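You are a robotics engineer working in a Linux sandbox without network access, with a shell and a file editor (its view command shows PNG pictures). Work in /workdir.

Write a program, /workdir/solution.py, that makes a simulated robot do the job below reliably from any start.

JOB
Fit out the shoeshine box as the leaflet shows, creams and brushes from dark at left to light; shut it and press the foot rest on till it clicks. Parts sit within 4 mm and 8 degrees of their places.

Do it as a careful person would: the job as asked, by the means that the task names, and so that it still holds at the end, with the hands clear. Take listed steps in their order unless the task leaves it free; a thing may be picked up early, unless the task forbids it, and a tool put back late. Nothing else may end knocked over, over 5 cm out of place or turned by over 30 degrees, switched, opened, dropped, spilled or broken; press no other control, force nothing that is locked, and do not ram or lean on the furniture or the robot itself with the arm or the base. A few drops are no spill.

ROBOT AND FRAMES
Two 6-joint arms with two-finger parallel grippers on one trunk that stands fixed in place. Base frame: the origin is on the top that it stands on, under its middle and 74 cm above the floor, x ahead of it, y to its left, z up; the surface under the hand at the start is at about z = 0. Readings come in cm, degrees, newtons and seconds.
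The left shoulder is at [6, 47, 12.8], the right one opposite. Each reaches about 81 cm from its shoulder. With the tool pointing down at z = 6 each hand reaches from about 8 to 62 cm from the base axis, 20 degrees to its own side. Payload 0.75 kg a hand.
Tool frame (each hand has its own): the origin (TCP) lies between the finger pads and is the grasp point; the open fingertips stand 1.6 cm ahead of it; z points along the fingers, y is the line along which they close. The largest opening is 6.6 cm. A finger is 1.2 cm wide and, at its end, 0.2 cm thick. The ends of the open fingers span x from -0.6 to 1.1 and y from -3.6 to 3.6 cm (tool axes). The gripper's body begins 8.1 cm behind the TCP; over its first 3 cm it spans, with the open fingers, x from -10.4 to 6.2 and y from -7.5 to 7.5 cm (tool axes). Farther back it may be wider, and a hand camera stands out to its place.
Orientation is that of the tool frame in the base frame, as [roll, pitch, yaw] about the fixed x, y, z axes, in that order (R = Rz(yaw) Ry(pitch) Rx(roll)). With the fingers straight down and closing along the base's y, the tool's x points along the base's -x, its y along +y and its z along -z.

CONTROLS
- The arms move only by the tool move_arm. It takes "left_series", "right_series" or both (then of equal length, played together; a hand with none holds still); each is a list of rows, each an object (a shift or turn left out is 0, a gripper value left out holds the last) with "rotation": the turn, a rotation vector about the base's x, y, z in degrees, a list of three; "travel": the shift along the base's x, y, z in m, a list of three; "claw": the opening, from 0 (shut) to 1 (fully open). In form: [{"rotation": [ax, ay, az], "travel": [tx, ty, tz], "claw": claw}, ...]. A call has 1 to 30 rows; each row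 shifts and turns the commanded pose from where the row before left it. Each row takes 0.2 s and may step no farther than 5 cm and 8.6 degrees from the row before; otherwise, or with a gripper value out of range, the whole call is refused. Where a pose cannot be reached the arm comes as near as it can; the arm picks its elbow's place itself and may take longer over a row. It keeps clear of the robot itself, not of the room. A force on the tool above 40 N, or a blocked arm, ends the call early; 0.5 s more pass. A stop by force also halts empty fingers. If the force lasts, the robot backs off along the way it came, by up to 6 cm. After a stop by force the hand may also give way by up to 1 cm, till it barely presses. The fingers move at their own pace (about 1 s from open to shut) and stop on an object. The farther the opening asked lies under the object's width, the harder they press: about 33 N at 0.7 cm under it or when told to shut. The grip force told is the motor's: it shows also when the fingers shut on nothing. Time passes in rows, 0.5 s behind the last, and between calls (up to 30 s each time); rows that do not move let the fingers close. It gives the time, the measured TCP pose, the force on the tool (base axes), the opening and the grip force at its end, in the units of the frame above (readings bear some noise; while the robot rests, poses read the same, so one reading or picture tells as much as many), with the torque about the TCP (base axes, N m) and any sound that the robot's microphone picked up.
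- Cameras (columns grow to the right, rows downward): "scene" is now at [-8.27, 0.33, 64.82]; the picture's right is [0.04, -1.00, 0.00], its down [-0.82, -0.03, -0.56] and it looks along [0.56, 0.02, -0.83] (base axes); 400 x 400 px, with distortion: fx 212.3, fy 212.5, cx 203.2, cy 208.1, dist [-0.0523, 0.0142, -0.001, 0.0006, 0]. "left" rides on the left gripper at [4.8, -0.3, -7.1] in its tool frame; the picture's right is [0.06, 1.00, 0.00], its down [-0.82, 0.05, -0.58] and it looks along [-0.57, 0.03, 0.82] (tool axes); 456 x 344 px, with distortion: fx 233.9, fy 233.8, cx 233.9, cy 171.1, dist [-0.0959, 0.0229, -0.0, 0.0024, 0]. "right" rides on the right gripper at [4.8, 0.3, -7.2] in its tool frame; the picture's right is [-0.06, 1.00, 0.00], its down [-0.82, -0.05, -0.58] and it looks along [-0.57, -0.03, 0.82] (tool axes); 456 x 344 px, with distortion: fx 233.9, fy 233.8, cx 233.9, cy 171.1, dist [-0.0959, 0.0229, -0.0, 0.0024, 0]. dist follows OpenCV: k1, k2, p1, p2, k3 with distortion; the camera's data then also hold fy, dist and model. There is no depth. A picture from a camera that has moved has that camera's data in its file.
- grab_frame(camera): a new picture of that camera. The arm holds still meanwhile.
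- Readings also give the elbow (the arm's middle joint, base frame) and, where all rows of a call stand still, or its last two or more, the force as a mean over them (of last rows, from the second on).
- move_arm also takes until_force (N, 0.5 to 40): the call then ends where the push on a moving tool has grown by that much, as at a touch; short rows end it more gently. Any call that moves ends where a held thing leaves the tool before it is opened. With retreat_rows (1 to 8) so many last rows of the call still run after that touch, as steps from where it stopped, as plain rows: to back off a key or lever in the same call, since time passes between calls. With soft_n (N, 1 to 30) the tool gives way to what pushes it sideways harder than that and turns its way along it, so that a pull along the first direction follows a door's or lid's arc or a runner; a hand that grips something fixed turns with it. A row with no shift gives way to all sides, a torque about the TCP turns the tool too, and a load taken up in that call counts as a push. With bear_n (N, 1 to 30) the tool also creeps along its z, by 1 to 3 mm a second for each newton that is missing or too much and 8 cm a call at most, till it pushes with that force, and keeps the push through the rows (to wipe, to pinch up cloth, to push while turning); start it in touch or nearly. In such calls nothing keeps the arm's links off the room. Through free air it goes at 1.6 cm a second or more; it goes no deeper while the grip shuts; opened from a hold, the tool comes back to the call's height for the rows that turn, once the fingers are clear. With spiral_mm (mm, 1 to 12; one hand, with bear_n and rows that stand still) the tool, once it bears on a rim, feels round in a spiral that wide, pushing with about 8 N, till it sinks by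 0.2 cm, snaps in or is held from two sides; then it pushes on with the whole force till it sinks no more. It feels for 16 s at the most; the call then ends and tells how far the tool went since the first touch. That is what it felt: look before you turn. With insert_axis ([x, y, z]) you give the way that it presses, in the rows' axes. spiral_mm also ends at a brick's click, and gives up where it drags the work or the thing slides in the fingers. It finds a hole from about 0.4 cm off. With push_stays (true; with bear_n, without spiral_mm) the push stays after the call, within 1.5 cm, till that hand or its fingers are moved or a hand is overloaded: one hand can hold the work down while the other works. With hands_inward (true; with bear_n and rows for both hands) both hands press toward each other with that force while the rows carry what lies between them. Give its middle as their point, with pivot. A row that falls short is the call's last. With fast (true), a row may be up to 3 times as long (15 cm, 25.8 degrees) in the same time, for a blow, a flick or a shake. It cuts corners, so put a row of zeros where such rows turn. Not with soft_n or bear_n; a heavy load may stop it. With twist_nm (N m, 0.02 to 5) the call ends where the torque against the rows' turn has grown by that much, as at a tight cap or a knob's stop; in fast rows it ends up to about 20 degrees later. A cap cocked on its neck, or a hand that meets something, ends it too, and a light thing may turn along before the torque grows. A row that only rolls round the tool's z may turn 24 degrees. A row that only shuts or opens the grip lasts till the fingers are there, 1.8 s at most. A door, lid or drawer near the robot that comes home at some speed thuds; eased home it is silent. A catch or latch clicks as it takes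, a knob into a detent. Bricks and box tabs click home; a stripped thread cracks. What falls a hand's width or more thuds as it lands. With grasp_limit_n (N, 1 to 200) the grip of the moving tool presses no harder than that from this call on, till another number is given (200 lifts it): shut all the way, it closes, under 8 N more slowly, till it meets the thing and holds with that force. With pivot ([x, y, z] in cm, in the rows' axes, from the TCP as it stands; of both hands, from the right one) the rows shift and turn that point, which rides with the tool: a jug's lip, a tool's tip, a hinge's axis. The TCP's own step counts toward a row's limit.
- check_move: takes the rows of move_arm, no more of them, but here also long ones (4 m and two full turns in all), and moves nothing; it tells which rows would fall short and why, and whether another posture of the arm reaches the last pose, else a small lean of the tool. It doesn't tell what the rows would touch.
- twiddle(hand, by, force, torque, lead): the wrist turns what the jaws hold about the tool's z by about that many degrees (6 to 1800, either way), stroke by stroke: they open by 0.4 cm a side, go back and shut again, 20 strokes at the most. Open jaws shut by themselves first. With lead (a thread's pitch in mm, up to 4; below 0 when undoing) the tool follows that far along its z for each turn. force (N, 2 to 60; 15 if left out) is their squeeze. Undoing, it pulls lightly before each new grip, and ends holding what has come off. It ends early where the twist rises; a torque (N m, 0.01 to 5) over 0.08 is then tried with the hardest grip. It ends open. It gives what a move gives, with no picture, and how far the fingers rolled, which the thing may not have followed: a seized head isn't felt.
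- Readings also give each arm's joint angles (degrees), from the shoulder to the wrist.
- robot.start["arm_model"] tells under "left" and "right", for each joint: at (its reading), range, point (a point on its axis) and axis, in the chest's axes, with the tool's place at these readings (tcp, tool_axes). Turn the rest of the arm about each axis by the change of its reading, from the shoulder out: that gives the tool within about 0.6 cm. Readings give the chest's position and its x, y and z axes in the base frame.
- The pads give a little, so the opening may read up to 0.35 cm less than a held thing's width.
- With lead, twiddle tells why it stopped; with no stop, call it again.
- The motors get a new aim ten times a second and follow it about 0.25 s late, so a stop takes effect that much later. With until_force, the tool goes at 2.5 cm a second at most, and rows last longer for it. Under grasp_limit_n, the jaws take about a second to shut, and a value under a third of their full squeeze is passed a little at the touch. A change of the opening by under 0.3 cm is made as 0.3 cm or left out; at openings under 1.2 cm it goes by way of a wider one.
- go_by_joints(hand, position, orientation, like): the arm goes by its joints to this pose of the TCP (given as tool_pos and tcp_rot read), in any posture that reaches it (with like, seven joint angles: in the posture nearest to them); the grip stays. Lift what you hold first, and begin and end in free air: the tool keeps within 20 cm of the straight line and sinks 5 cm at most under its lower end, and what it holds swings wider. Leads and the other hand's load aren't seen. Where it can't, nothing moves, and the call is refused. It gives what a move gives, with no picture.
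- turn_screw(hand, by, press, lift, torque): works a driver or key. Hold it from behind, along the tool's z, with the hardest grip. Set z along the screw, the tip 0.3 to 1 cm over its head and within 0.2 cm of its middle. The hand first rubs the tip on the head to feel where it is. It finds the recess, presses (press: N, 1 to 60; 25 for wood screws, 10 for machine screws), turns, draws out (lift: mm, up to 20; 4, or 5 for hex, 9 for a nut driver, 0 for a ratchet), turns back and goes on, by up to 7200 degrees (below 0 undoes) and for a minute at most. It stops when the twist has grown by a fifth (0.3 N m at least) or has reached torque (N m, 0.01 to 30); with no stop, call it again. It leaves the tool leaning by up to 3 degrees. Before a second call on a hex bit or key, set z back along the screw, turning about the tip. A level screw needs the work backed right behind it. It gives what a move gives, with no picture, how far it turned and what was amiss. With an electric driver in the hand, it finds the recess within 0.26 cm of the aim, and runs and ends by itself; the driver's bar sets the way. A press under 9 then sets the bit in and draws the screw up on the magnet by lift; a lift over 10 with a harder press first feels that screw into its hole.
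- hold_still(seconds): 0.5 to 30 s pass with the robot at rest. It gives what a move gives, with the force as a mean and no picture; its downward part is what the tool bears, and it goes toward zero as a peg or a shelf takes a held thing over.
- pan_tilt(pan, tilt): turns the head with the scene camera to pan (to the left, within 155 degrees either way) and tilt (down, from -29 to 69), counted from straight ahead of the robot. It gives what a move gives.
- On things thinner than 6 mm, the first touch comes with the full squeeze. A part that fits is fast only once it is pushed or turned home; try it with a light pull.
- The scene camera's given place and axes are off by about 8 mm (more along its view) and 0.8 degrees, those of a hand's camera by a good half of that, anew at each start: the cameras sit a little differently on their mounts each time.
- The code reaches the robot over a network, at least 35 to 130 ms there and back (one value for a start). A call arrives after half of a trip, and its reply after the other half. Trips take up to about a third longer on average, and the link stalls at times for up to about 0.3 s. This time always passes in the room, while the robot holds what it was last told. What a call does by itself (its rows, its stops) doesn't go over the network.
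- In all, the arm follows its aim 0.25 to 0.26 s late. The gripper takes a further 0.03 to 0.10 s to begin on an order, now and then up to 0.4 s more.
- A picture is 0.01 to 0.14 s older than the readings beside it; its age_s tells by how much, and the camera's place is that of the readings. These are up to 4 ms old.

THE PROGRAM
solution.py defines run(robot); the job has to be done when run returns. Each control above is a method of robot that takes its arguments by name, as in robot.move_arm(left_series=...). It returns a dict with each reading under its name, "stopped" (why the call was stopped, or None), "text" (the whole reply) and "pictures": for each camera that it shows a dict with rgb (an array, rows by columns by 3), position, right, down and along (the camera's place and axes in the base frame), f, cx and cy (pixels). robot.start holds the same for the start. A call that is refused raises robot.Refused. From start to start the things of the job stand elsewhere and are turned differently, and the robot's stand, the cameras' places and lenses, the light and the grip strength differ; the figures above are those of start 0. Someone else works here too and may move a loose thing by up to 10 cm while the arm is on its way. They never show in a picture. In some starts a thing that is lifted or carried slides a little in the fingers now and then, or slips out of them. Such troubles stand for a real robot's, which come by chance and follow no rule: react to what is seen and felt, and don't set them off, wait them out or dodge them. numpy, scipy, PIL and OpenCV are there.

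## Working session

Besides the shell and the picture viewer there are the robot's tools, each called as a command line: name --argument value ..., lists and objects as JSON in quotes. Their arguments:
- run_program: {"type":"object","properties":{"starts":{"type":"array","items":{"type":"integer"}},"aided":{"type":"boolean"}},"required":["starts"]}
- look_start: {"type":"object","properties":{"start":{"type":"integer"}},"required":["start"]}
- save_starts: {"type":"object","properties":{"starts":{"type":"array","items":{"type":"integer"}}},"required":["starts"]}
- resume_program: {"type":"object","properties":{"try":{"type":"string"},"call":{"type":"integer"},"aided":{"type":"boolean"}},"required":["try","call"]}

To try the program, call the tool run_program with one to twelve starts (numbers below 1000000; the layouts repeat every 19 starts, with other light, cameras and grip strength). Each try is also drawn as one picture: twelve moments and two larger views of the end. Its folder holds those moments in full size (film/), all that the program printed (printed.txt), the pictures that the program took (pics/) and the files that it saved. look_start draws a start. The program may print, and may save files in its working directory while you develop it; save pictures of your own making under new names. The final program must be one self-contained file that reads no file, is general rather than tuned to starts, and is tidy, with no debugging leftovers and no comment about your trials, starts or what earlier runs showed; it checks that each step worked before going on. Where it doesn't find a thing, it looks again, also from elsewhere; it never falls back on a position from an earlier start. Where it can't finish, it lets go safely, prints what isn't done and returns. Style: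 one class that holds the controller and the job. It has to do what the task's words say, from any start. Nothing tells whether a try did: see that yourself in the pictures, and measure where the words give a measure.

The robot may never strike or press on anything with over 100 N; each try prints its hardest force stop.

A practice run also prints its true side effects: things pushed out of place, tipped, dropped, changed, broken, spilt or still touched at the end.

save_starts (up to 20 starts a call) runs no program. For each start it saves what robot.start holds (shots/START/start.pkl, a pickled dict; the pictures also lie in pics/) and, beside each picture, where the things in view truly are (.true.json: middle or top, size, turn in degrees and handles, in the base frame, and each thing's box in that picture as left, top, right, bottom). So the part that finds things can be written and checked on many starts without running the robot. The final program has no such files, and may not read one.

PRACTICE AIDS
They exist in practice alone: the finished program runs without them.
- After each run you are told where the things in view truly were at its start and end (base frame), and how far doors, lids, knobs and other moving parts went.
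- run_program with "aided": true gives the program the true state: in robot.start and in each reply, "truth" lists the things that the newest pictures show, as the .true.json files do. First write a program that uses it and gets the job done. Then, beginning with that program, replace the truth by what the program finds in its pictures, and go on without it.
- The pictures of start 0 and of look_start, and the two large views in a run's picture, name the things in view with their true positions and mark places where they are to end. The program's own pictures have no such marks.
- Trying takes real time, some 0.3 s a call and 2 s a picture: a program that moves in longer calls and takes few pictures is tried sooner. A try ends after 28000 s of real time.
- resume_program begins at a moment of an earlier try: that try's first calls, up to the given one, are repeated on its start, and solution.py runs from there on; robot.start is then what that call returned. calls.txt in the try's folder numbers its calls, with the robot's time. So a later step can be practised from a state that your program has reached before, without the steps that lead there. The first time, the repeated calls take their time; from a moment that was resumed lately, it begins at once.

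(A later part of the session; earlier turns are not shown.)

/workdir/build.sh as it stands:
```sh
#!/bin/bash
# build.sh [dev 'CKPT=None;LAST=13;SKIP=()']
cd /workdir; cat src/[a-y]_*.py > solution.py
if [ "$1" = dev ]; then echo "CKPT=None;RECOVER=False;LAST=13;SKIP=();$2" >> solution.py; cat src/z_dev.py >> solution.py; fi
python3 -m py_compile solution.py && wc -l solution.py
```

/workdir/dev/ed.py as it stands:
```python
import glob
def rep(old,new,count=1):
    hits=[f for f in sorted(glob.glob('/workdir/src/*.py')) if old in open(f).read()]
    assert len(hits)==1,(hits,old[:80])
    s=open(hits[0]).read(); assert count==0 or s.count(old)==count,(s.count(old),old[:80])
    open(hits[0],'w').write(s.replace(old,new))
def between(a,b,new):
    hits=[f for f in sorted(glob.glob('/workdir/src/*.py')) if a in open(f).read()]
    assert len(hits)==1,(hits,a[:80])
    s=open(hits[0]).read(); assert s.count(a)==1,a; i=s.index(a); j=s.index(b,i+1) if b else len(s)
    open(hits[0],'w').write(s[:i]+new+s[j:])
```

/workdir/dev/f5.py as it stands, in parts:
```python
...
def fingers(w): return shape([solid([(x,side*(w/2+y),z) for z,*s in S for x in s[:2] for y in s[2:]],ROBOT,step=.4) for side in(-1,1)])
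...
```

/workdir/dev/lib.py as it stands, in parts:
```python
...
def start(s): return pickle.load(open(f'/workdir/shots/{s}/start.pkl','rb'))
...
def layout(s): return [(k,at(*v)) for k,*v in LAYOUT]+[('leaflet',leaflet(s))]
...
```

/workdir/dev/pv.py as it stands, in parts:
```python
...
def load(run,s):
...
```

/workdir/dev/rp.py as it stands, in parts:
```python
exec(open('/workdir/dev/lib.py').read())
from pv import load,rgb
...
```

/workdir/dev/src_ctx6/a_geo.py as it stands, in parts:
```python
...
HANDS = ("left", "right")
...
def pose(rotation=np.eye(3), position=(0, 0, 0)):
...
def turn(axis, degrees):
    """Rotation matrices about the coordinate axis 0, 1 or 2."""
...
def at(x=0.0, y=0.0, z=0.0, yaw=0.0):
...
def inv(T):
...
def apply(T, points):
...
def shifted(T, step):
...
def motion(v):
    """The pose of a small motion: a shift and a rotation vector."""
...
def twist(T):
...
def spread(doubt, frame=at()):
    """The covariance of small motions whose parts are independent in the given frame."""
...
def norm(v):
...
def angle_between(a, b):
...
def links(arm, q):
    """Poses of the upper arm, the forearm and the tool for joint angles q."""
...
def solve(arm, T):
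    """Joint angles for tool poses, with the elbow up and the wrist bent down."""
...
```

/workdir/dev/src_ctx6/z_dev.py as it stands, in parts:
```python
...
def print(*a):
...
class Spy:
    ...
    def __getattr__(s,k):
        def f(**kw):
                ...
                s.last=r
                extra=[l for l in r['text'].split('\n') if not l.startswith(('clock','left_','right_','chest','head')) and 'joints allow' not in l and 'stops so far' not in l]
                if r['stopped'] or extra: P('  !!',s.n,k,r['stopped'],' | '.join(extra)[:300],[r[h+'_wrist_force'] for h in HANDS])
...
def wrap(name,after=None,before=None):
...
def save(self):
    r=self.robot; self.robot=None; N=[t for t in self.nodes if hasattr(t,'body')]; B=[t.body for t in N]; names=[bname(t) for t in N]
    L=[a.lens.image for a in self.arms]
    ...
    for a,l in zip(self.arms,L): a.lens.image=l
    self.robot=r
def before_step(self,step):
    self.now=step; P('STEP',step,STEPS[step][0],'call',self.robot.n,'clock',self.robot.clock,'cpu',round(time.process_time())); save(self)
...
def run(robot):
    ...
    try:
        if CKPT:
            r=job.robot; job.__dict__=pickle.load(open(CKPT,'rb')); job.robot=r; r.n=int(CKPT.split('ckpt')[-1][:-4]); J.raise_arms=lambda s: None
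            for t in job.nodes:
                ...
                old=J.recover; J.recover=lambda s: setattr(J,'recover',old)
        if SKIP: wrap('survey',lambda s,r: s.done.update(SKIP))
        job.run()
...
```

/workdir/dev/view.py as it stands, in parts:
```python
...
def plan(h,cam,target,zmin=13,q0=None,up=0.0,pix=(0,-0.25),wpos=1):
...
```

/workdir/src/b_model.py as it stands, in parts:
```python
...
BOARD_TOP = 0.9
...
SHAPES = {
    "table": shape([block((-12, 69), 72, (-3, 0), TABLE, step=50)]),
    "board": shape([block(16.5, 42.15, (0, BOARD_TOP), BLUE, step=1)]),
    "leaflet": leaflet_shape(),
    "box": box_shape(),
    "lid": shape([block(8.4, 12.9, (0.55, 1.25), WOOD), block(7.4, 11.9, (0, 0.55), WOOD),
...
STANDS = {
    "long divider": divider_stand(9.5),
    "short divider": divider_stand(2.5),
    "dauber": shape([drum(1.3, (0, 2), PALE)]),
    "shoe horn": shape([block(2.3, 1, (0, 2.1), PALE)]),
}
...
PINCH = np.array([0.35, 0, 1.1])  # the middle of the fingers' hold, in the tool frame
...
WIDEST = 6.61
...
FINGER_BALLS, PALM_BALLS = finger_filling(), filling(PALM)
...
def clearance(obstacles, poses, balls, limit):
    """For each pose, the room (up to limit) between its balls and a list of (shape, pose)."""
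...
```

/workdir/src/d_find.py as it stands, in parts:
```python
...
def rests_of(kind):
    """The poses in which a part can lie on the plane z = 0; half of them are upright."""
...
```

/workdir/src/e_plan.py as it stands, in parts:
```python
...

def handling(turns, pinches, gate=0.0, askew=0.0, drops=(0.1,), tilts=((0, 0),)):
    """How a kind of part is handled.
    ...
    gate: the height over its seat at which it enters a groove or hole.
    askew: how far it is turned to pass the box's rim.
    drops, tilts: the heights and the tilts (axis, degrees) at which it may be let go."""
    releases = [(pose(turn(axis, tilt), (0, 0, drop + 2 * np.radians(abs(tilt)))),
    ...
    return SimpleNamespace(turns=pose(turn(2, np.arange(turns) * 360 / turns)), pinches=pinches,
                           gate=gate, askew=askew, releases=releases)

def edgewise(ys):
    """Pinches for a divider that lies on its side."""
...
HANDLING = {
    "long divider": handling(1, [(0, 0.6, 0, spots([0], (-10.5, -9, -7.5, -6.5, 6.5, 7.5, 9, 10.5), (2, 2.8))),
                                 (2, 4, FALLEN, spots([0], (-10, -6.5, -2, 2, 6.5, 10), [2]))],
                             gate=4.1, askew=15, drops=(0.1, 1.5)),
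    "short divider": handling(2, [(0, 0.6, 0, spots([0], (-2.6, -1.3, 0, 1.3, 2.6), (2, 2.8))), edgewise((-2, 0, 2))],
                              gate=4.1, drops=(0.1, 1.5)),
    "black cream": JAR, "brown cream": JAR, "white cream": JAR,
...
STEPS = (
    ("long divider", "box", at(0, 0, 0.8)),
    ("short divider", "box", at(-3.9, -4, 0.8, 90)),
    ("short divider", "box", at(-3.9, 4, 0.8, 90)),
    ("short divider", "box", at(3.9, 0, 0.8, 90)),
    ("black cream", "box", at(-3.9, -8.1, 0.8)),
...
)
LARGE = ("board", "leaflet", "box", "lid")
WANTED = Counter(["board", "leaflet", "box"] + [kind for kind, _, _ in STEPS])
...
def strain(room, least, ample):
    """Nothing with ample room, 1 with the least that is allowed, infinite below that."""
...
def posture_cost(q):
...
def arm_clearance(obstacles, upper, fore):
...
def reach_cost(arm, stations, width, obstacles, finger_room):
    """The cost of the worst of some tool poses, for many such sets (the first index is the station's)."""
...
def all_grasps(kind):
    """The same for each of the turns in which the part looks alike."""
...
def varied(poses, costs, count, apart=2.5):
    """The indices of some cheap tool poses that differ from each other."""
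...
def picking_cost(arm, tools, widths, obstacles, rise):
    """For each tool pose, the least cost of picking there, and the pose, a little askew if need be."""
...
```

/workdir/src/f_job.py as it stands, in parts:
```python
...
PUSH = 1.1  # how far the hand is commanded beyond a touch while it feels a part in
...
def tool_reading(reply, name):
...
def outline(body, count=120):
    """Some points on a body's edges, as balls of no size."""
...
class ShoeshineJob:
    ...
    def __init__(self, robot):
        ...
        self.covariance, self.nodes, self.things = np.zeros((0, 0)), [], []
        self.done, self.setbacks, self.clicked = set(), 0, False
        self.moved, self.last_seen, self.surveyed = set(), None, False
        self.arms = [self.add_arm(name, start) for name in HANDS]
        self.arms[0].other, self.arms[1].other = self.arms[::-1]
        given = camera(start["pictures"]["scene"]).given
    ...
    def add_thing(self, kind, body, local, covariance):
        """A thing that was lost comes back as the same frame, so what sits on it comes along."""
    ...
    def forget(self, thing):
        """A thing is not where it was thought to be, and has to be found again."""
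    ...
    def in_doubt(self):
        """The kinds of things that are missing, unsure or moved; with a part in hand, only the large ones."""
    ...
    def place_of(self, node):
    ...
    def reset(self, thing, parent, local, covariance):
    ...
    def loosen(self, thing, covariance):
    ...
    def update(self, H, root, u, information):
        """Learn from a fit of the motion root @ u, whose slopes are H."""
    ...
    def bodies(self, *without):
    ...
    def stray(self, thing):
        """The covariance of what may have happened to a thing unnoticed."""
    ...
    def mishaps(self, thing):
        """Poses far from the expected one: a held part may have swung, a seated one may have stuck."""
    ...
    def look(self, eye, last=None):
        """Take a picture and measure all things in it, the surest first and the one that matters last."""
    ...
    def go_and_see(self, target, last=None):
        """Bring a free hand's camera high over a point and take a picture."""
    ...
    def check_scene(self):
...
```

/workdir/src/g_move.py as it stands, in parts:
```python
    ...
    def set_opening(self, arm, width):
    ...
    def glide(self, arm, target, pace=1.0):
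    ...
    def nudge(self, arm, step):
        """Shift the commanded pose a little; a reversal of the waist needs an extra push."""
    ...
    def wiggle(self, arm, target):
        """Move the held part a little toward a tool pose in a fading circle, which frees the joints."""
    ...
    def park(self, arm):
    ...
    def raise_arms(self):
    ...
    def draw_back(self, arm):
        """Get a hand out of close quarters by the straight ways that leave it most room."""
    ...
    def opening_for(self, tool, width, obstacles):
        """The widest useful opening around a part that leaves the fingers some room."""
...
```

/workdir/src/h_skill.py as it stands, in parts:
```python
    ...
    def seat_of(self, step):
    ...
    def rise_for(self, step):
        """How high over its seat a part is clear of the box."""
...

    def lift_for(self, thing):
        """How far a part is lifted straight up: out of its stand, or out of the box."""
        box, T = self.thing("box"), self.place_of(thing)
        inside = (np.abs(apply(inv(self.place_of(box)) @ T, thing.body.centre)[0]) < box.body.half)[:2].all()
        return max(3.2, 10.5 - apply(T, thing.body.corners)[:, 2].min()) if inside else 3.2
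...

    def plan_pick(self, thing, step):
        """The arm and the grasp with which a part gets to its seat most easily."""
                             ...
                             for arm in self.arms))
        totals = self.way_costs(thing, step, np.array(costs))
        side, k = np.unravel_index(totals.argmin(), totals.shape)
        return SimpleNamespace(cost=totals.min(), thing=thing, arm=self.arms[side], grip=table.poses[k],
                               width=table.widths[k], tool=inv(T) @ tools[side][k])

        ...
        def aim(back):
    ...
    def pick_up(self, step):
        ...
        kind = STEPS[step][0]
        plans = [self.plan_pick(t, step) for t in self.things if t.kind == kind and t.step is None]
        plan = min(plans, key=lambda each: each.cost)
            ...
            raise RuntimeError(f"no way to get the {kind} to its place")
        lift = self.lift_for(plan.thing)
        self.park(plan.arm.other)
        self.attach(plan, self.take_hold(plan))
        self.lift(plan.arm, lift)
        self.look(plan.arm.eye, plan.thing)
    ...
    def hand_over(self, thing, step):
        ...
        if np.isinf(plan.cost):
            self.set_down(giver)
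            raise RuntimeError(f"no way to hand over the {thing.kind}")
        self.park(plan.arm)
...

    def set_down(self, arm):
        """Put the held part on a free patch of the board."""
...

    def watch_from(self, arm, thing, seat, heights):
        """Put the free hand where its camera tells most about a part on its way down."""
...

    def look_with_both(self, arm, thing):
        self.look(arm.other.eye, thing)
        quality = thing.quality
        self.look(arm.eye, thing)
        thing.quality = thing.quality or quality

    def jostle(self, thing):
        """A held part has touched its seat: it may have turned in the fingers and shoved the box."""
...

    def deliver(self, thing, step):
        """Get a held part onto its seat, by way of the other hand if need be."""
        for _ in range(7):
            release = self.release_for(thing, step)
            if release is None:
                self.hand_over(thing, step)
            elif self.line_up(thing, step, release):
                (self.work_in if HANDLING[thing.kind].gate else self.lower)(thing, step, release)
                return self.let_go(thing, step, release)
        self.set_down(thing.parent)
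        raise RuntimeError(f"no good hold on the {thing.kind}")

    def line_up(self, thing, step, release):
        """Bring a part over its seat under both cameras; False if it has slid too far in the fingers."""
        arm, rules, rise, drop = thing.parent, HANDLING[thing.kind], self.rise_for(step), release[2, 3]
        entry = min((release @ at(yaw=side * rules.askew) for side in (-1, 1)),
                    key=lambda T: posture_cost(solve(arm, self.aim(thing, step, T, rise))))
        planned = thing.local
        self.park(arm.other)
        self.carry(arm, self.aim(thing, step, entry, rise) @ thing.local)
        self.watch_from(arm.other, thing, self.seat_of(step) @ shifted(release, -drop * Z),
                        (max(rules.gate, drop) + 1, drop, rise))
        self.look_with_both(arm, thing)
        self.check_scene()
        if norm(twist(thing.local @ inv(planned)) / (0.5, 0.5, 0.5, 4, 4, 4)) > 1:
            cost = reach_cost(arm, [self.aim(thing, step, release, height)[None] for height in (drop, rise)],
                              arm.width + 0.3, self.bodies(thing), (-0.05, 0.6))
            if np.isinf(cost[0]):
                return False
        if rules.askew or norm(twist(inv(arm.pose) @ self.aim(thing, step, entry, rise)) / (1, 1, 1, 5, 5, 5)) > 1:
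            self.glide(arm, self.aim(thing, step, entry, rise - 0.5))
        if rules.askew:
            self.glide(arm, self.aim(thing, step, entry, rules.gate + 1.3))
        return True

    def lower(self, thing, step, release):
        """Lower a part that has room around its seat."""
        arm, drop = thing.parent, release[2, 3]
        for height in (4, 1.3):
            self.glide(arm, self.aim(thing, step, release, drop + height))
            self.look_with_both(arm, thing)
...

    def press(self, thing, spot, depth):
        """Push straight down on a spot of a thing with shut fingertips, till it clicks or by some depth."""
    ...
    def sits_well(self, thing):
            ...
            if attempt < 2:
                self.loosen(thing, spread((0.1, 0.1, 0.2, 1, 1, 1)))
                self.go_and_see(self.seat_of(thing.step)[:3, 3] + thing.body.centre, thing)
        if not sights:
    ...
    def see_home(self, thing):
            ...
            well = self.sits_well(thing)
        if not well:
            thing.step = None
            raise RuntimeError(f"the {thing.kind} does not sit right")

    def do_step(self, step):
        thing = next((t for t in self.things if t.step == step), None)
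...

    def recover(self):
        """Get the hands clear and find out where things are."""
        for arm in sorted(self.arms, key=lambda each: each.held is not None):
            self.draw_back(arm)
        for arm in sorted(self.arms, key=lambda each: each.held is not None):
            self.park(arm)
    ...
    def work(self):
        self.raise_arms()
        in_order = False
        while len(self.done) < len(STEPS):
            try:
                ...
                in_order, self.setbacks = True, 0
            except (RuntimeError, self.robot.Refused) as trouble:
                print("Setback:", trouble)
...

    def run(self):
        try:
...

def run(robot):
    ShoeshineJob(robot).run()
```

```bash
cd /workdir; cat > /tmp/e3.py <<'EOF'
import sys; sys.path.insert(0,'/workdir/dev')
from ed import *
rep('def handling(turns, pinches, gate=0.0, askew=0.0, drops','def handling(turns, pinches, gate=0.0, entries=((0, 0),), drops')
rep("    askew: how far it is turned to pass the box's rim.\n","    entries: ways to pass the box's rim with room to spare, as a shift away from the wall and a turn.\n")
rep('gate=gate, askew=askew, releases=releases)','gate=gate, entries=entries, releases=releases)')
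rep('gate=4.1, askew=15, drops','gate=4.1, entries=((0, -15), (0, 15)), drops')
rep('''edgewise((-2, 0, 2))],
                              gate=4.1, drops''','''edgewise((-2, 0, 2))],
                              gate=4.1, entries=((0.7, 0),), drops''')
between('    def look_with_both(self','    def jostle(self','''    def look_with_both(self, arm, thing):
        self.look(arm.eye, thing)
        quality = thing.quality
        self.look(arm.other.eye, thing)
        thing.quality = thing.quality or quality

''')
between('    def deliver(self','    def press(self','''    def deliver(self, thing, step):
        """Get a held part onto its seat, by way of the other hand if need be."""
        put_in = self.work_in if HANDLING[thing.kind].gate else self.lower
        for _ in range(7):
            release = self.release_for(thing, step)
            if release is None:
                self.hand_over(thing, step)
            elif self.line_up(thing, step, release) and put_in(thing, step, release):
                return self.let_go(thing, step, release)
        self.set_down(thing.parent, step)
        raise RuntimeError(f"no good hold on the {thing.kind}")

    def still_fits(self, thing, step, release, planned):
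        """Whether the hand can go on with a part that may have slid in the fingers."""
        arm, slide = thing.parent, twist(at(*-PINCH) @ thing.local @ inv(planned) @ at(*PINCH))
        if norm(slide / (0.5, 0.5, 0.5, 4, 4, 4)) < 1:
            return True
        stations = [self.aim(thing, step, release, height)[None] for height in (release[2, 3], self.rise_for(step))]
        return np.isfinite(reach_cost(arm, stations, arm.width + 0.3, self.bodies(thing), (-0.05, 0.6))[0])

    def line_up(self, thing, step, release):
        """Bring a part over its seat under both cameras; False if it has slid too far in the fingers."""
        arm, rules, rise, drop = thing.parent, HANDLING[thing.kind], self.rise_for(step), release[2, 3]
        inward = np.sign(inv(STEPS[step][2])[1, 3]) * Y
        entry = min((shifted(release @ at(yaw=askew), shift * inward) for shift, askew in rules.entries),
                    key=lambda T: posture_cost(solve(arm, self.aim(thing, step, T, rise))))
        planned = thing.local
        self.park(arm.other)
        self.carry(arm, self.aim(thing, step, entry, rise) @ thing.local)
        self.watch_from(arm.other, thing, self.seat_of(step) @ shifted(release, -drop * Z),
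                        (max(rules.gate, drop) + 1, drop, rise))
        self.look_with_both(arm, thing)
        self.check_scene()
        if not self.still_fits(thing, step, release, planned):
            return False
        if norm(twist(inv(self.place_of(thing)) @ self.seat_of(step) @ entry) / (0.4, 0.4, np.inf, 2, 2, 5)) > 1:
            self.glide(arm, self.aim(thing, step, entry, rise - 0.5))
        if np.any(rules.entries):
            self.glide(arm, self.aim(thing, step, entry, rules.gate + 1.4))
        return True

    def lower(self, thing, step, release):
        """Lower a part that has room around its seat; False if it has slid too far in the fingers."""
        arm, drop, planned = thing.parent, release[2, 3], thing.local
        for height in (4, 1.3):
            self.glide(arm, self.aim(thing, step, release, drop + height))
            self.look_with_both(arm, thing)
            if not self.still_fits(thing, step, release, planned):
                return self.withdraw(thing, step)
        for _ in range(4):
            error = (self.aim(thing, step, release, drop) - arm.pose)[:3, 3]
            if error[2] < -0.2:
                self.nudge(arm, error * (0.7, 0.7, 0.9))
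        return True

    def withdraw(self, thing, step):
        """Lift a held part clear of its seat again."""
        self.lift(thing.parent, max(self.rise_for(step) - self.heights(thing, step).min(), 1))
        self.loosen(thing, self.stray(thing))
        self.look_with_both(thing.parent, thing)
        return False

    def work_in(self, thing, step, release):
        """Get a part into its groove or hole, or False if it slides; further tries aim a little to the side."""
        planned = thing.local
        for attempt in range(4):
            aside = turn(2, self.random.uniform(0, 360)) @ X * 0.06 * attempt
            if self.feel_in(thing, step, shifted(release, aside)):
                return True
            if self.tilt(thing, step, release) > 8 or not self.still_fits(thing, step, release, planned):
                return self.withdraw(thing, step)
        self.withdraw(thing, step)
        raise RuntimeError(f"the {thing.kind} does not go in")

    def tilt(self, thing, step, release):
        return angle_between(self.place_of(thing)[:3, 2], (self.seat_of(step) @ release)[:3, 2])

    def feel_in(self, thing, step, release):
        """Wiggle a part down under a light push; tells whether it went in."""
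        arm, gate, drop = thing.parent, HANDLING[thing.kind].gate, release[2, 3]
        self.glide(arm, self.aim(thing, step, release, gate + 1.5))
        self.look_with_both(arm, thing)
        if self.tilt(thing, step, release) > 8:
            return False
        self.glide(arm, self.aim(thing, step, release, gate + 1.0))
        self.nudge(arm, (self.aim(thing, step, release, gate + 0.6) - arm.pose)[:3, 3] * 0.7)
        push, stalls, inside, heights = 0.0, 0, False, self.heights(thing, step)
        while stalls < (2 if inside else 5) and not (inside and heights.mean() < drop + 0.35):
            depth = min(PUSH, max(heights.mean() - drop, 0) + (0.2 if inside else 0.8))
            self.wiggle(arm, self.aim(thing, step, release, heights.mean() - depth + push))
            progress = heights.mean() - self.heights(thing, step).mean()
            push, stalls = max(depth - progress, 0), stalls + (progress < 0.3)
            if not inside and (self.heights(thing, step).max() < gate + 0.35 or progress < 0.3):
                self.jostle(thing)
                self.look_with_both(arm, thing)
                if self.tilt(thing, step, release) > 8 or not thing.quality and stalls > 2:
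                    return False
            heights = self.heights(thing, step)
            wedged = stalls > 1 and heights.max() < gate - 0.35 and heights.min() < gate - 1.2
            inside |= bool(thing.quality) and (heights.max() < max(gate - 0.65, 0.25) or wedged)
        if push > heights.mean() - drop + 0.3:
            self.nudge(arm, (push - heights.mean() + drop) * Z)
        self.jostle(thing)
        return inside

    def unsettle(self, thing):
        """A part that has been let go may have shifted; only one in a groove or hole may stick."""
        sticks = bool(HANDLING[thing.kind].gate)
        self.loosen(thing, spread((0.15, 0.15, 0.4, 1.5, 1.5, 1.5) if sticks else (0.2, 0.2, 0.03, 0.3, 0.3, 2)))

    def let_go(self, thing, step, release):
        """Open the fingers and lift them clear; the part is expected to sink onto its seat."""
        arm, (_, support, place) = thing.parent, STEPS[step]
        clear = self.aim(thing, step, release, self.rise_for(step))
        local = inv(self.seat_of(step)) @ self.place_of(thing)
        if HANDLING[thing.kind].gate:
            local = shifted(release, -release[:3, 3])
        seated = place @ at(*local[:2, 3], 0, np.degrees(np.arctan2(local[1, 0], local[0, 0])))
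        opening = self.opening_for(arm.pose, arm.width + 0.1, self.bodies(thing))
        arm.held, thing.step = None, step
        self.reset(thing, self.thing(support), seated, np.zeros((6, 6)))
        self.unsettle(thing)
        self.set_opening(arm, opening)
        self.lift(arm, (clear - arm.pose)[2, 3])
        self.look_with_both(arm, thing)

''')
between('    def set_down(self','    def watch_from(self','''    def set_down(self, arm, step=None):
        """Put the held part on a free patch of the board, from where it can be taken to its seat."""
        thing, count, board = arm.held, 4000, self.place_of(self.thing("board"))
        places = apply(board, self.random.uniform((-11, -37, 0.2), (11, 37, 1.5), (count, 3))) + BOARD_TOP * Z
        parts = pose(turn(2, self.random.uniform(0, 360, count))) @ self.random.choice(rests_of(thing.kind), count)
        parts = shifted(parts, places)
        tools, obstacles = parts @ inv(thing.local), self.bodies(thing)
        costs = (strain(clearance(obstacles[2:], parts, outline(thing.body, 40), 4), 0.7, 4)
                 + reach_cost(arm, [tools, shifted(tools, 6 * Z)], arm.width + 1, obstacles, (0.1, 0.8))
                 + 3 * places[:, 2] - parts[:, 2, 2])
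        choices = varied(tools, costs, 6, 12)
        if not len(choices):
            raise RuntimeError(f"no room to set down the {thing.kind}")
        best = min(choices, key=lambda k: costs[k] + (step is not None and min(self.plan_pick(thing, step, parts[k]).cost, 20)))
        self.park(arm.other)
        self.carry(arm, shifted(parts[best], 6 * Z))
        self.glide(arm, tools[best])
        arm.held = None
        self.forget(thing)
        self.set_opening(arm, min(arm.width + 1.3, WIDEST))
        self.lift(arm, 6)

''')
rep('''            self.set_down(giver)
''','''            self.set_down(giver, step)
''')
rep('''    def lift_for(self, thing):
        """How far a part is lifted straight up: out of its stand, or out of the box."""
        box, T = self.thing("box"), self.place_of(thing)
''','''    def lift_for(self, thing, T):
        """How far a part is lifted straight up from a pose: out of its stand, or out of the box."""
        box = self.thing("box")
''')
between('    def plan_pick(self','        totals = self.way_costs','''    def plan_pick(self, thing, step, T):
        """The arm and the grasp with which a part gets from a pose to its seat most easily."""
        table, lift = all_grasps(thing.kind), self.lift_for(thing, T)
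        costs, tools = zip(*(picking_cost(arm, T @ table.poses, table.widths, self.bodies(thing), lift)
                             for arm in self.arms))
''')
rep('width=table.widths[k], tool=inv(T) @ tools[side][k])','width=table.widths[k], tool=inv(T) @ tools[side][k], lift=lift)')
rep('self.plan_pick(t, step) for t','self.plan_pick(t, step, self.place_of(t)) for t')
rep('''        lift = self.lift_for(plan.thing)
''','')
rep('self.lift(plan.arm, lift)','self.lift(plan.arm, plan.lift)')
rep('''                self.loosen(thing, spread((0.1, 0.1, 0.2, 1, 1, 1)))
''','''                self.unsettle(thing)
''')
rep('''        if not well:
            thing.step = None
''','''        if not well and (self.misplacement(thing) > 1.5 or self.setbacks < 2
                         and np.isfinite(self.plan_pick(thing, thing.step, self.place_of(thing)).cost)):
            thing.step = None
''')
between('    def do_step(self','    def recover(self','''    def inspect(self, steps):
        """Look the parts of some steps over once more; a step whose part has shifted is taken up again."""
        parts, box = [thing for thing in self.things if thing.step in steps], self.place_of(self.thing("box"))
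        for thing in parts:
            self.unsettle(thing)
        for side in (-7, 7):
            self.go_and_see(apply(box, np.array([0, side, 4]))[0])
        self.done -= {thing.step for thing in parts if self.misplacement(thing) > 1.2}

    def do_step(self, step):
        thing = next((t for t in self.things if t.step == step), None)
        if thing is None:
            held = [arm.held for arm in self.arms if arm.held]
            thing = held[0] if held else self.pick_up(step)
            self.deliver(thing, step)
        self.see_home(thing)
        self.done.add(step)
        if self.inspections and self.done >= set(self.inspections[0]):
            self.inspect(self.inspections.pop(0))

''')
rep('''        self.done, self.setbacks, self.clicked = set(), 0, False
''','''        self.done, self.setbacks, self.clicked = set(), 0, False
        self.inspections = [range(LID_STEP), range(LID_STEP, len(STEPS))]
        self.troubles = (RuntimeError, ValueError, robot.Refused)
''')
rep('''LARGE = (''','''LID_STEP = [kind for kind, _, _ in STEPS].index("lid")
LARGE = (''')
between('    def run(self):','\n\ndef run(robot)','''    def withdraw_hands(self):
        """Set down whatever is still held, and bring both hands clear."""
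        for _ in range(3):
            try:
                for arm in self.arms:
                    self.draw_back(arm)
                for arm in self.arms:
                    if arm.held:
                        self.set_down(arm)
                        self.draw_back(arm)
                for arm in self.arms:
                    self.park(arm)
                return
            except self.troubles as trouble:
                print("Setback:", trouble)

    def run(self):
        self.work()
        self.withdraw_hands()
        left = [kind for step, (kind, _, _) in enumerate(STEPS) if step not in self.done]
        print("Not in place: " + ", ".join(left) if left else "The shoeshine box is fitted out.")
''')
rep('except (RuntimeError, self.robot.Refused) as trouble:','except self.troubles as trouble:')
rep('''        self.raise_arms()
        in_order = False
''','''        in_order = False
''')
rep('''        for arm in sorted(self.arms, key=lambda each: each.held is not None):
            self.draw_back(arm)
''','''        if len(self.things) == 1:
            self.raise_arms()
        for arm in sorted(self.arms, key=lambda each: each.held is not None):
            self.draw_back(arm)
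''')
# dev hooks
rep(" and 'stops so far' not in l]"," and 'stops so far' not in l and 'hardest press' not in l]")
rep("r=self.robot; self.robot=None;","r=self.robot; self.robot=None; tr=self.troubles; self.troubles=None;")
rep("    self.robot=r\ndef before_step","    self.robot=r; self.troubles=tr\ndef before_step")
rep("r=job.robot; job.__dict__=pickle.load(open(CKPT,'rb')); job.robot=r;","r=job.robot; d=job.__dict__; job.__dict__={**d,**pickle.load(open(CKPT,'rb'))}; job.troubles=d['troubles']; job.moved=job.moved if isinstance(job.moved,set) else set(); job.robot=r;")
rep("if SKIP: wrap('survey',lambda s,r: s.done.update(SKIP))","if SKIP: wrap('survey',lambda s,r: (s.done.update(SKIP),s.inspections.pop(0)))")
EOF
python3 /tmp/e3.py; ./build.sh; cat dev/pv.py
```

```text
2088 solution.py
# helpers to pair log entries with pictures
import pickle,glob,os,re,numpy as np
from PIL import Image
def load(run,s):
    d=f'/workdir/runs/{run}_start{s}'; L=pickle.load(open(d+'/log.pkl','rb'))
    P=sorted(glob.glob(d+'/pics/*.png'),key=lambda p:int(os.path.basename(p).split('_')[0]))
    P=[p for p in P if not os.path.basename(p).startswith('000')]
    assert len(P)>=len(L),(len(P),len(L))
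    for e,p in zip(L,P):
        assert p.endswith(e['eye']+'.png'),(p,e['eye']); e['file']=p
    return L
def rgb(e): return np.array(Image.open(e['file']).convert('RGB'))
```

```bash
cd /workdir; cat > dev/dry.py <<'EOF'
# dry.py STARTS... : planning only, with true poses and a perfect robot. env V=1 verbose
exec(open('/workdir/dev/lib.py').read())
V=os.environ.get('V'); JIT=float(os.environ.get('JIT',0))
class Fake:
    class Refused(Exception): pass
    def __init__(s,n):
        s.start=start(n); s.T={h:tool_reading(s.start,h) for h in HANDS}; s.w={h:6.61 for h in HANDS}; s.t=0; s.n=0; s.hold=0
    def out(s):
        s.t+=.5; s.n+=1; o=dict(stopped=None,text='')
        for h in HANDS: o.update({h+'_tcp_rot':Rotation.from_matrix(s.T[h][:3,:3]).as_euler('xyz',degrees=True),h+'_tool_pos':s.T[h][:3,3],h+'_gripper_width':s.w[h]})
        return o
    def go_by_joints(s,hand,position,orientation,like):
        s.T[hand]=pose(Rotation.from_euler('xyz',orientation,degrees=True).as_matrix(),position); return s.out()
    def pan_tilt(s,**k): return s.out()
    def move_arm(s,**k):
        for h in HANDS:
            for r in k.get(h+'_series',[]):
                s.t+=.2; s.T[h]=pose(motion(np.r_[0,0,0,r.get('rotation',[0,0,0])])[:3,:3]@s.T[h][:3,:3],s.T[h][:3,3]+100*np.array(r.get('travel',[0,0,0])))
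                if 'claw' in r: s.w[h]=r['claw']*6.61 or s.hold
        return s.out()
PLAY=PLAY*0+1e-6
def desc(T): return 'p%s z%s'%(T[:3,3].round(1),T[:3,2].round(2))
class Dry(ShoeshineJob):
    def look(s,eye,last=None):
        s.pics+=1
        for t in s.things: t.quality=.7
    def survey(s):
        r=np.random.default_rng(s.n)
        for k,T in sorted(layout(s.n)[1:],key=lambda e:e[0]!='board'):
            T=T@at(*r.normal(size=2)*JIT,0,r.normal()*JIT*2)
            s.add_thing(k,SHAPES[k],T,np.zeros((6,6))).sure=True
            if k in STANDS: s.add_thing('stand',STANDS[k],T,np.zeros((6,6)))
        s.surveyed=True
    def take_stock(s):
        for t in s.nodes:
            if getattr(t,'lost',0): s.add_thing(t.kind,t.body,None,None); t.parent,t.local=None,t.was; t.sure=True
        for t in s.things: t.sure=True
    def forget(s,t): t.was=s.place_of(t); t.was[2,3]=.9; super().forget(t)
    def take_hold(s,p):
        s.robot.hold=p.width; s.out+=p.arm.name[0].upper(); s.costs.append(p.cost)
        if V: print('  take',p.arm.name,'%.2f'%p.cost,desc(s.place_of(p.thing)@p.tool),solve(p.arm,s.place_of(p.thing)@p.tool).round())
        return super().take_hold(p)
    def feel_in(s,t,step,rel): s.glide(t.parent,s.aim(t,step,rel,HANDLING[t.kind].gate+1.5)); s.glide(t.parent,s.aim(t,step,rel,rel[2,3])); return True
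    def let_go(s,t,step,rel):
        if V: print('  put',t.parent.name,twist(rel),desc(t.parent.pose),t.parent.angles.round())
        s.out+='(%.1f%s)'%(s.costs[0],'' if rel[2,3]<.35 else ' d%.1f'%rel[2,3]); super().let_go(t,step,rel); t.local=STEPS[step][2]@rel@inv(rel)
    def press(s,*a): s.robot.hold=0; s.pressing=True; super().press(*a); s.clicked=True; s.pressing=False
    def do_step(s,step):
        s.out+=' %d:'%step; s.costs=[]; s.now=step
        if V: print('STEP',step)
        super().do_step(step)
    def send(s,arm,commands):
        if s.surveyed and not s.pressing:
            u,f,t=links(arm,np.array(commands)); B=s.bodies(arm.held)
            r=arm_clearance(B,u,f).min(); p=clearance(B,t,PALM_BALLS,3).min()
            if r<s.room[0]: s.room[:2]=r,s.now
            if p<s.room[2]: s.room[2:]=p,s.now
        super().send(arm,commands)
    def watch_from(s,arm,*a):
        q=arm.angles; super().watch_from(arm,*a)
        if norm(q-arm.angles)<1e-6: s.out+='!w'
_p=print
for n in map(int,sys.argv[1:]):
    j=Dry(Fake(n)); j.n=n; j.out=''; j.pics=0; j.room=[9,0,9,0]; j.now=0; j.pressing=False; t0=time.time()
    def print(*a):
        if V: _p(*a)
        elif 'Setback' in a[0]: j.out+='['+str(a[1])[:22]+']'
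        elif 'Not' in a[0]: j.out+=' FAIL'
    j.run(); _p(n,j.out,'| arm %.1f@%d palm %.1f@%d'%tuple(j.room),'t',round(j.robot.t),'pics',j.pics,'cpu',round(time.time()-t0),flush=True)
EOF
cd dev; export OMP_NUM_THREADS=1; (python3 dry.py 0 1 2 3 4 > /tmp/d1.txt 2>&1 &  python3 dry.py 11 12 14 15 16 > /tmp/d2.txt 2>&1; wait); cat /tmp/d1.txt /tmp/d2.txt
```

```text
0  0:RL(5.2) 1:LRLR(7.9) 2:L(0.2) 3:LR(4.1 d1.5) 4:LRLR(8.7 d0.5) 5:L(0.7) 6:L(0.9 d0.5) 7:LR(4.8 d0.7) 8:L(1.4 d0.7) 9:R(0.0) 10:L(1.3) 11:L(0.2) 12:L(0.2) 13:LR(3.9) | arm 2.7@2 palm 1.2@10 t 765 pics 177 cpu 39
1  0:RL(5.2) 1:LRLR(7.9) 2:L(0.2) 3:LR(5.6 d1.5) 4:LRLR(8.7 d0.5) 5:L(0.8) 6:L(0.9) 7:LR(4.9 d0.7) 8:L(1.4 d0.7) 9:R(0.0) 10:L(1.3) 11:L(0.2) 12:L(0.2) 13:LR(3.9) | arm 2.6@5 palm 1.2@10 t 764 pics 177 cpu 29
2  0:RL(5.2) 1:L(1.3 d1.5) 2:L(0.0) 3:L(1.0 d1.5) 4:LRLR(8.7 d0.5) 5:L(0.3) 6:L(0.9 d0.5) 7:LR(4.8 d0.7) 8:L(1.4 d0.7) 9:R(0.0) 10:L(1.3) 11:L(0.2) 12:L(0.2) 13:LR(4.1) | arm 1.7@1 palm 1.2@10 t 657 pics 161 cpu 25
3  0:RL(5.2) 1:LRLR(7.9) 2:L(0.5 d1.5) 3:LR(5.6 d1.5) 4:LRLR(8.7 d0.5) 5:L(0.8) 6:L(0.9) 7:LR(4.9 d0.7) 8:L(1.4 d0.7) 9:R(0.0) 10:L(1.3) 11:L(0.2) 12:L(0.2) 13:LR(3.9) | arm 2.7@5 palm 1.2@10 t 764 pics 177 cpu 27
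4  0:RL(5.2) 1:LRLR(7.9) 2:L(0.2) 3:LR(5.6 d1.5) 4:LRLR(8.7 d0.5) 5:L(0.7) 6:L(0.9 d0.5) 7:LR(4.9 d0.7) 8:L(1.4 d0.7) 9:R(0.0) 10:L(1.3) 11:L(0.2) 12:L(0.2) 13:LR(3.9) | arm 2.9@2 palm 1.2@10 t 757 pics 177 cpu 27
11  0:RL(5.2) 1:LRLR(7.9) 2:L(0.2) 3:LR(4.0 d1.5) 4:LRLR(8.7 d0.5) 5:L(0.7) 6:L(0.9 d0.5) 7:LR(4.9 d0.7) 8:L(1.4 d0.7) 9:R(0.0) 10:L(1.3) 11:L(0.2) 12:L(0.2) 13:LR(3.9) | arm 2.5@2 palm 1.2@10 t 770 pics 177 cpu 39
12  0:RL(5.2) 1:LRLR(7.9) 2:L(0.2) 3:LR(5.6 d1.5) 4:LRLR(8.7 d0.5) 5:L(0.7) 6:L(0.9 d0.5) 7:LR(4.9 d0.7) 8:L(1.4 d0.7) 9:R(0.0) 10:L(1.3) 11:L(0.2) 12:L(0.2) 13:LR(3.9) | arm 2.5@2 palm 1.2@10 t 745 pics 177 cpu 28
14  0:RL(5.2) 1:LRLR(7.9) 2:L(0.1) 3:LR(4.0 d1.5) 4:LRLR(8.7 d0.5) 5:L(0.7) 6:L(0.9 d0.5) 7:LR(4.8 d0.7) 8:L(1.4 d0.7) 9:R(0.0) 10:L(1.3) 11:L(0.2) 12:L(0.2) 13:LR(3.9) | arm 2.8@4 palm 1.2@10 t 760 pics 177 cpu 27
15  0:RL(5.2) 1:LRLR(8.0) 2:L(0.0) 3:L(1.0 d1.5) 4:LRLR(8.7 d0.5) 5:L(0.3) 6:L(0.9 d0.5) 7:LR(4.9 d0.7) 8:L(1.4 d0.7) 9:R(0.0) 10:L(1.3) 11:L(0.2) 12:L(0.2) 13:LR(4.1) | arm 2.9@1 palm 1.2@10 t 725 pics 173 cpu 28
16  0:RL(5.2) 1:LRLR(7.9) 2:L(0.1) 3:LR(4.0 d1.5) 4:LRLR(8.7 d0.5) 5:L(0.7) 6:L(0.9 d0.5) 7:LR(4.9 d0.7) 8:L(1.4 d0.7) 9:R(0.0) 10:L(1.3) 11:L(0.2) 12:L(0.2) 13:LR(3.9) | arm 2.9@4 palm 1.2@10 t 772 pics 177 cpu 28
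```

```bash
cd /workdir; ./build.sh dev 'LAST=13'
cd dev; export OMP_NUM_THREADS=1; (python3 dry.py 5 6 7 8  > /tmp/d1.txt 2>&1 &  python3 dry.py 9 10 13 17 18 > /tmp/d2.txt 2>&1; wait); cat /tmp/d1.txt /tmp/d2.txt
```

```text
2184 solution.py
5  0:RL(5.2) 1:LRLR(7.9) 2:L(0.2) 3:LR(4.0 d1.5) 4:LRLR(8.7 d0.5) 5:L(0.7) 6:L(0.9 d0.5) 7:LR(4.8 d0.7) 8:L(1.4 d0.7) 9:R(0.0) 10:L(1.3) 11:L(0.2) 12:L(0.2) 13:LR(3.9) | arm 2.7@2 palm 1.2@10 t 776 pics 177 cpu 44
6  0:RL(5.2) 1:LRLR(7.9) 2:L(0.0) 3:L(1.1 d1.5) 4:LRLR(8.7 d0.5) 5:L(0.5) 6:L(0.9 d0.5) 7:LR(4.8 d0.7) 8:L(1.4 d0.7) 9:R(0.0) 10:L(1.3) 11:L(0.2) 12:L(0.2) 13:LR(3.9) | arm 2.2@3 palm 1.2@10 t 719 pics 173 cpu 28
7  0:RL(5.2) 1:LRLR(7.9) 2:L(0.2) 3:LR(5.6 d1.5) 4:LRLR(8.7 d0.5) 5:L(0.8) 6:L(0.9 d0.5) 7:LR(4.8 d0.7) 8:L(1.4 d0.7) 9:R(0.0) 10:L(1.3) 11:L(0.2) 12:L(0.2) 13:LR(3.9) | arm 2.5@5 palm 1.2@10 t 754 pics 177 cpu 30
8  0:RL(5.3) 1:LRLR(7.9) 2:L(0.7 d1.5) 3:LR(5.6 d1.5) 4:LRLR(8.7 d0.5) 5:L(2.2 d0.5) 6:L(1.1 d0.5) 7:LR(4.9 d0.7) 8:L(1.9 d1.1) 9:R(0.0) 10:L(1.3) 11:L(0.2) 12:L(0.2) 13:LR(3.9) | arm 1.2@5 palm 1.2@10 t 753 pics 177 cpu 29
9  0:RL(5.2) 1:LRLR(7.9) 2:L(0.0) 3:L(1.1 d1.5) 4:LRLR(8.7 d0.5) 5:L(0.4) 6:L(0.9 d0.5) 7:LR(4.9 d0.7) 8:L(1.4 d0.7) 9:R(0.0) 10:L(1.3) 11:L(0.2) 12:L(0.2) 13:LR(3.9) | arm 2.3@3 palm 1.2@10 t 725 pics 173 cpu 41
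10  0:RL(5.2) 1:LRLR(7.9) 2:L(0.0) 3:LR(4.0 d1.5) 4:LRLR(8.7 d0.5) 5:L(0.7) 6:L(0.9 d0.5) 7:LR(4.9 d0.7) 8:L(1.4 d0.7) 9:R(0.0) 10:L(1.3) 11:L(0.2) 12:L(0.2) 13:LR(3.9) | arm 3.0@0 palm 1.2@10 t 771 pics 177 cpu 31
13  0:RL(5.4) 1:LRLR(7.9) 2:L(0.8 d1.5) 3:LR(5.6 d1.5) 4:LRLR(8.7 d0.5) 5:L(2.2 d0.5) 6:L(1.1 d0.5) 7:LR(4.9 d0.7) 8:L(2.1 d1.1) 9:R(0.0) 10:L(1.3) 11:L(0.2) 12:L(0.2) 13:LR(3.9) | arm 1.2@5 palm 1.2@10 t 767 pics 177 cpu 30
17  0:RL(5.2) 1:LRLR(7.9) 2:L(0.0) 3:L(1.0 d1.5) 4:LRLR(8.7 d0.5) 5:L(0.4) 6:L(0.9 d0.5) 7:LR(4.9 d0.7) 8:L(1.4 d0.7) 9:R(0.0) 10:L(1.3) 11:L(0.2) 12:L(0.2) 13:LR(3.9) | arm 2.5@5 palm 1.2@10 t 727 pics 173 cpu 28
18  0:RL(5.2) 1:LRLR(7.9) 2:L(0.1) 3:LR(4.6 d1.5) 4:LRLR(8.7 d0.5) 5:L(0.7) 6:L(0.9 d0.5) 7:LR(4.9 d0.7) 8:L(1.4 d0.7) 9:R(0.0) 10:L(1.3) 11:L(0.2) 12:L(0.2) 13:LR(3.9) | arm 3.0@2 palm 1.0@3 t 777 pics 177 cpu 28
```

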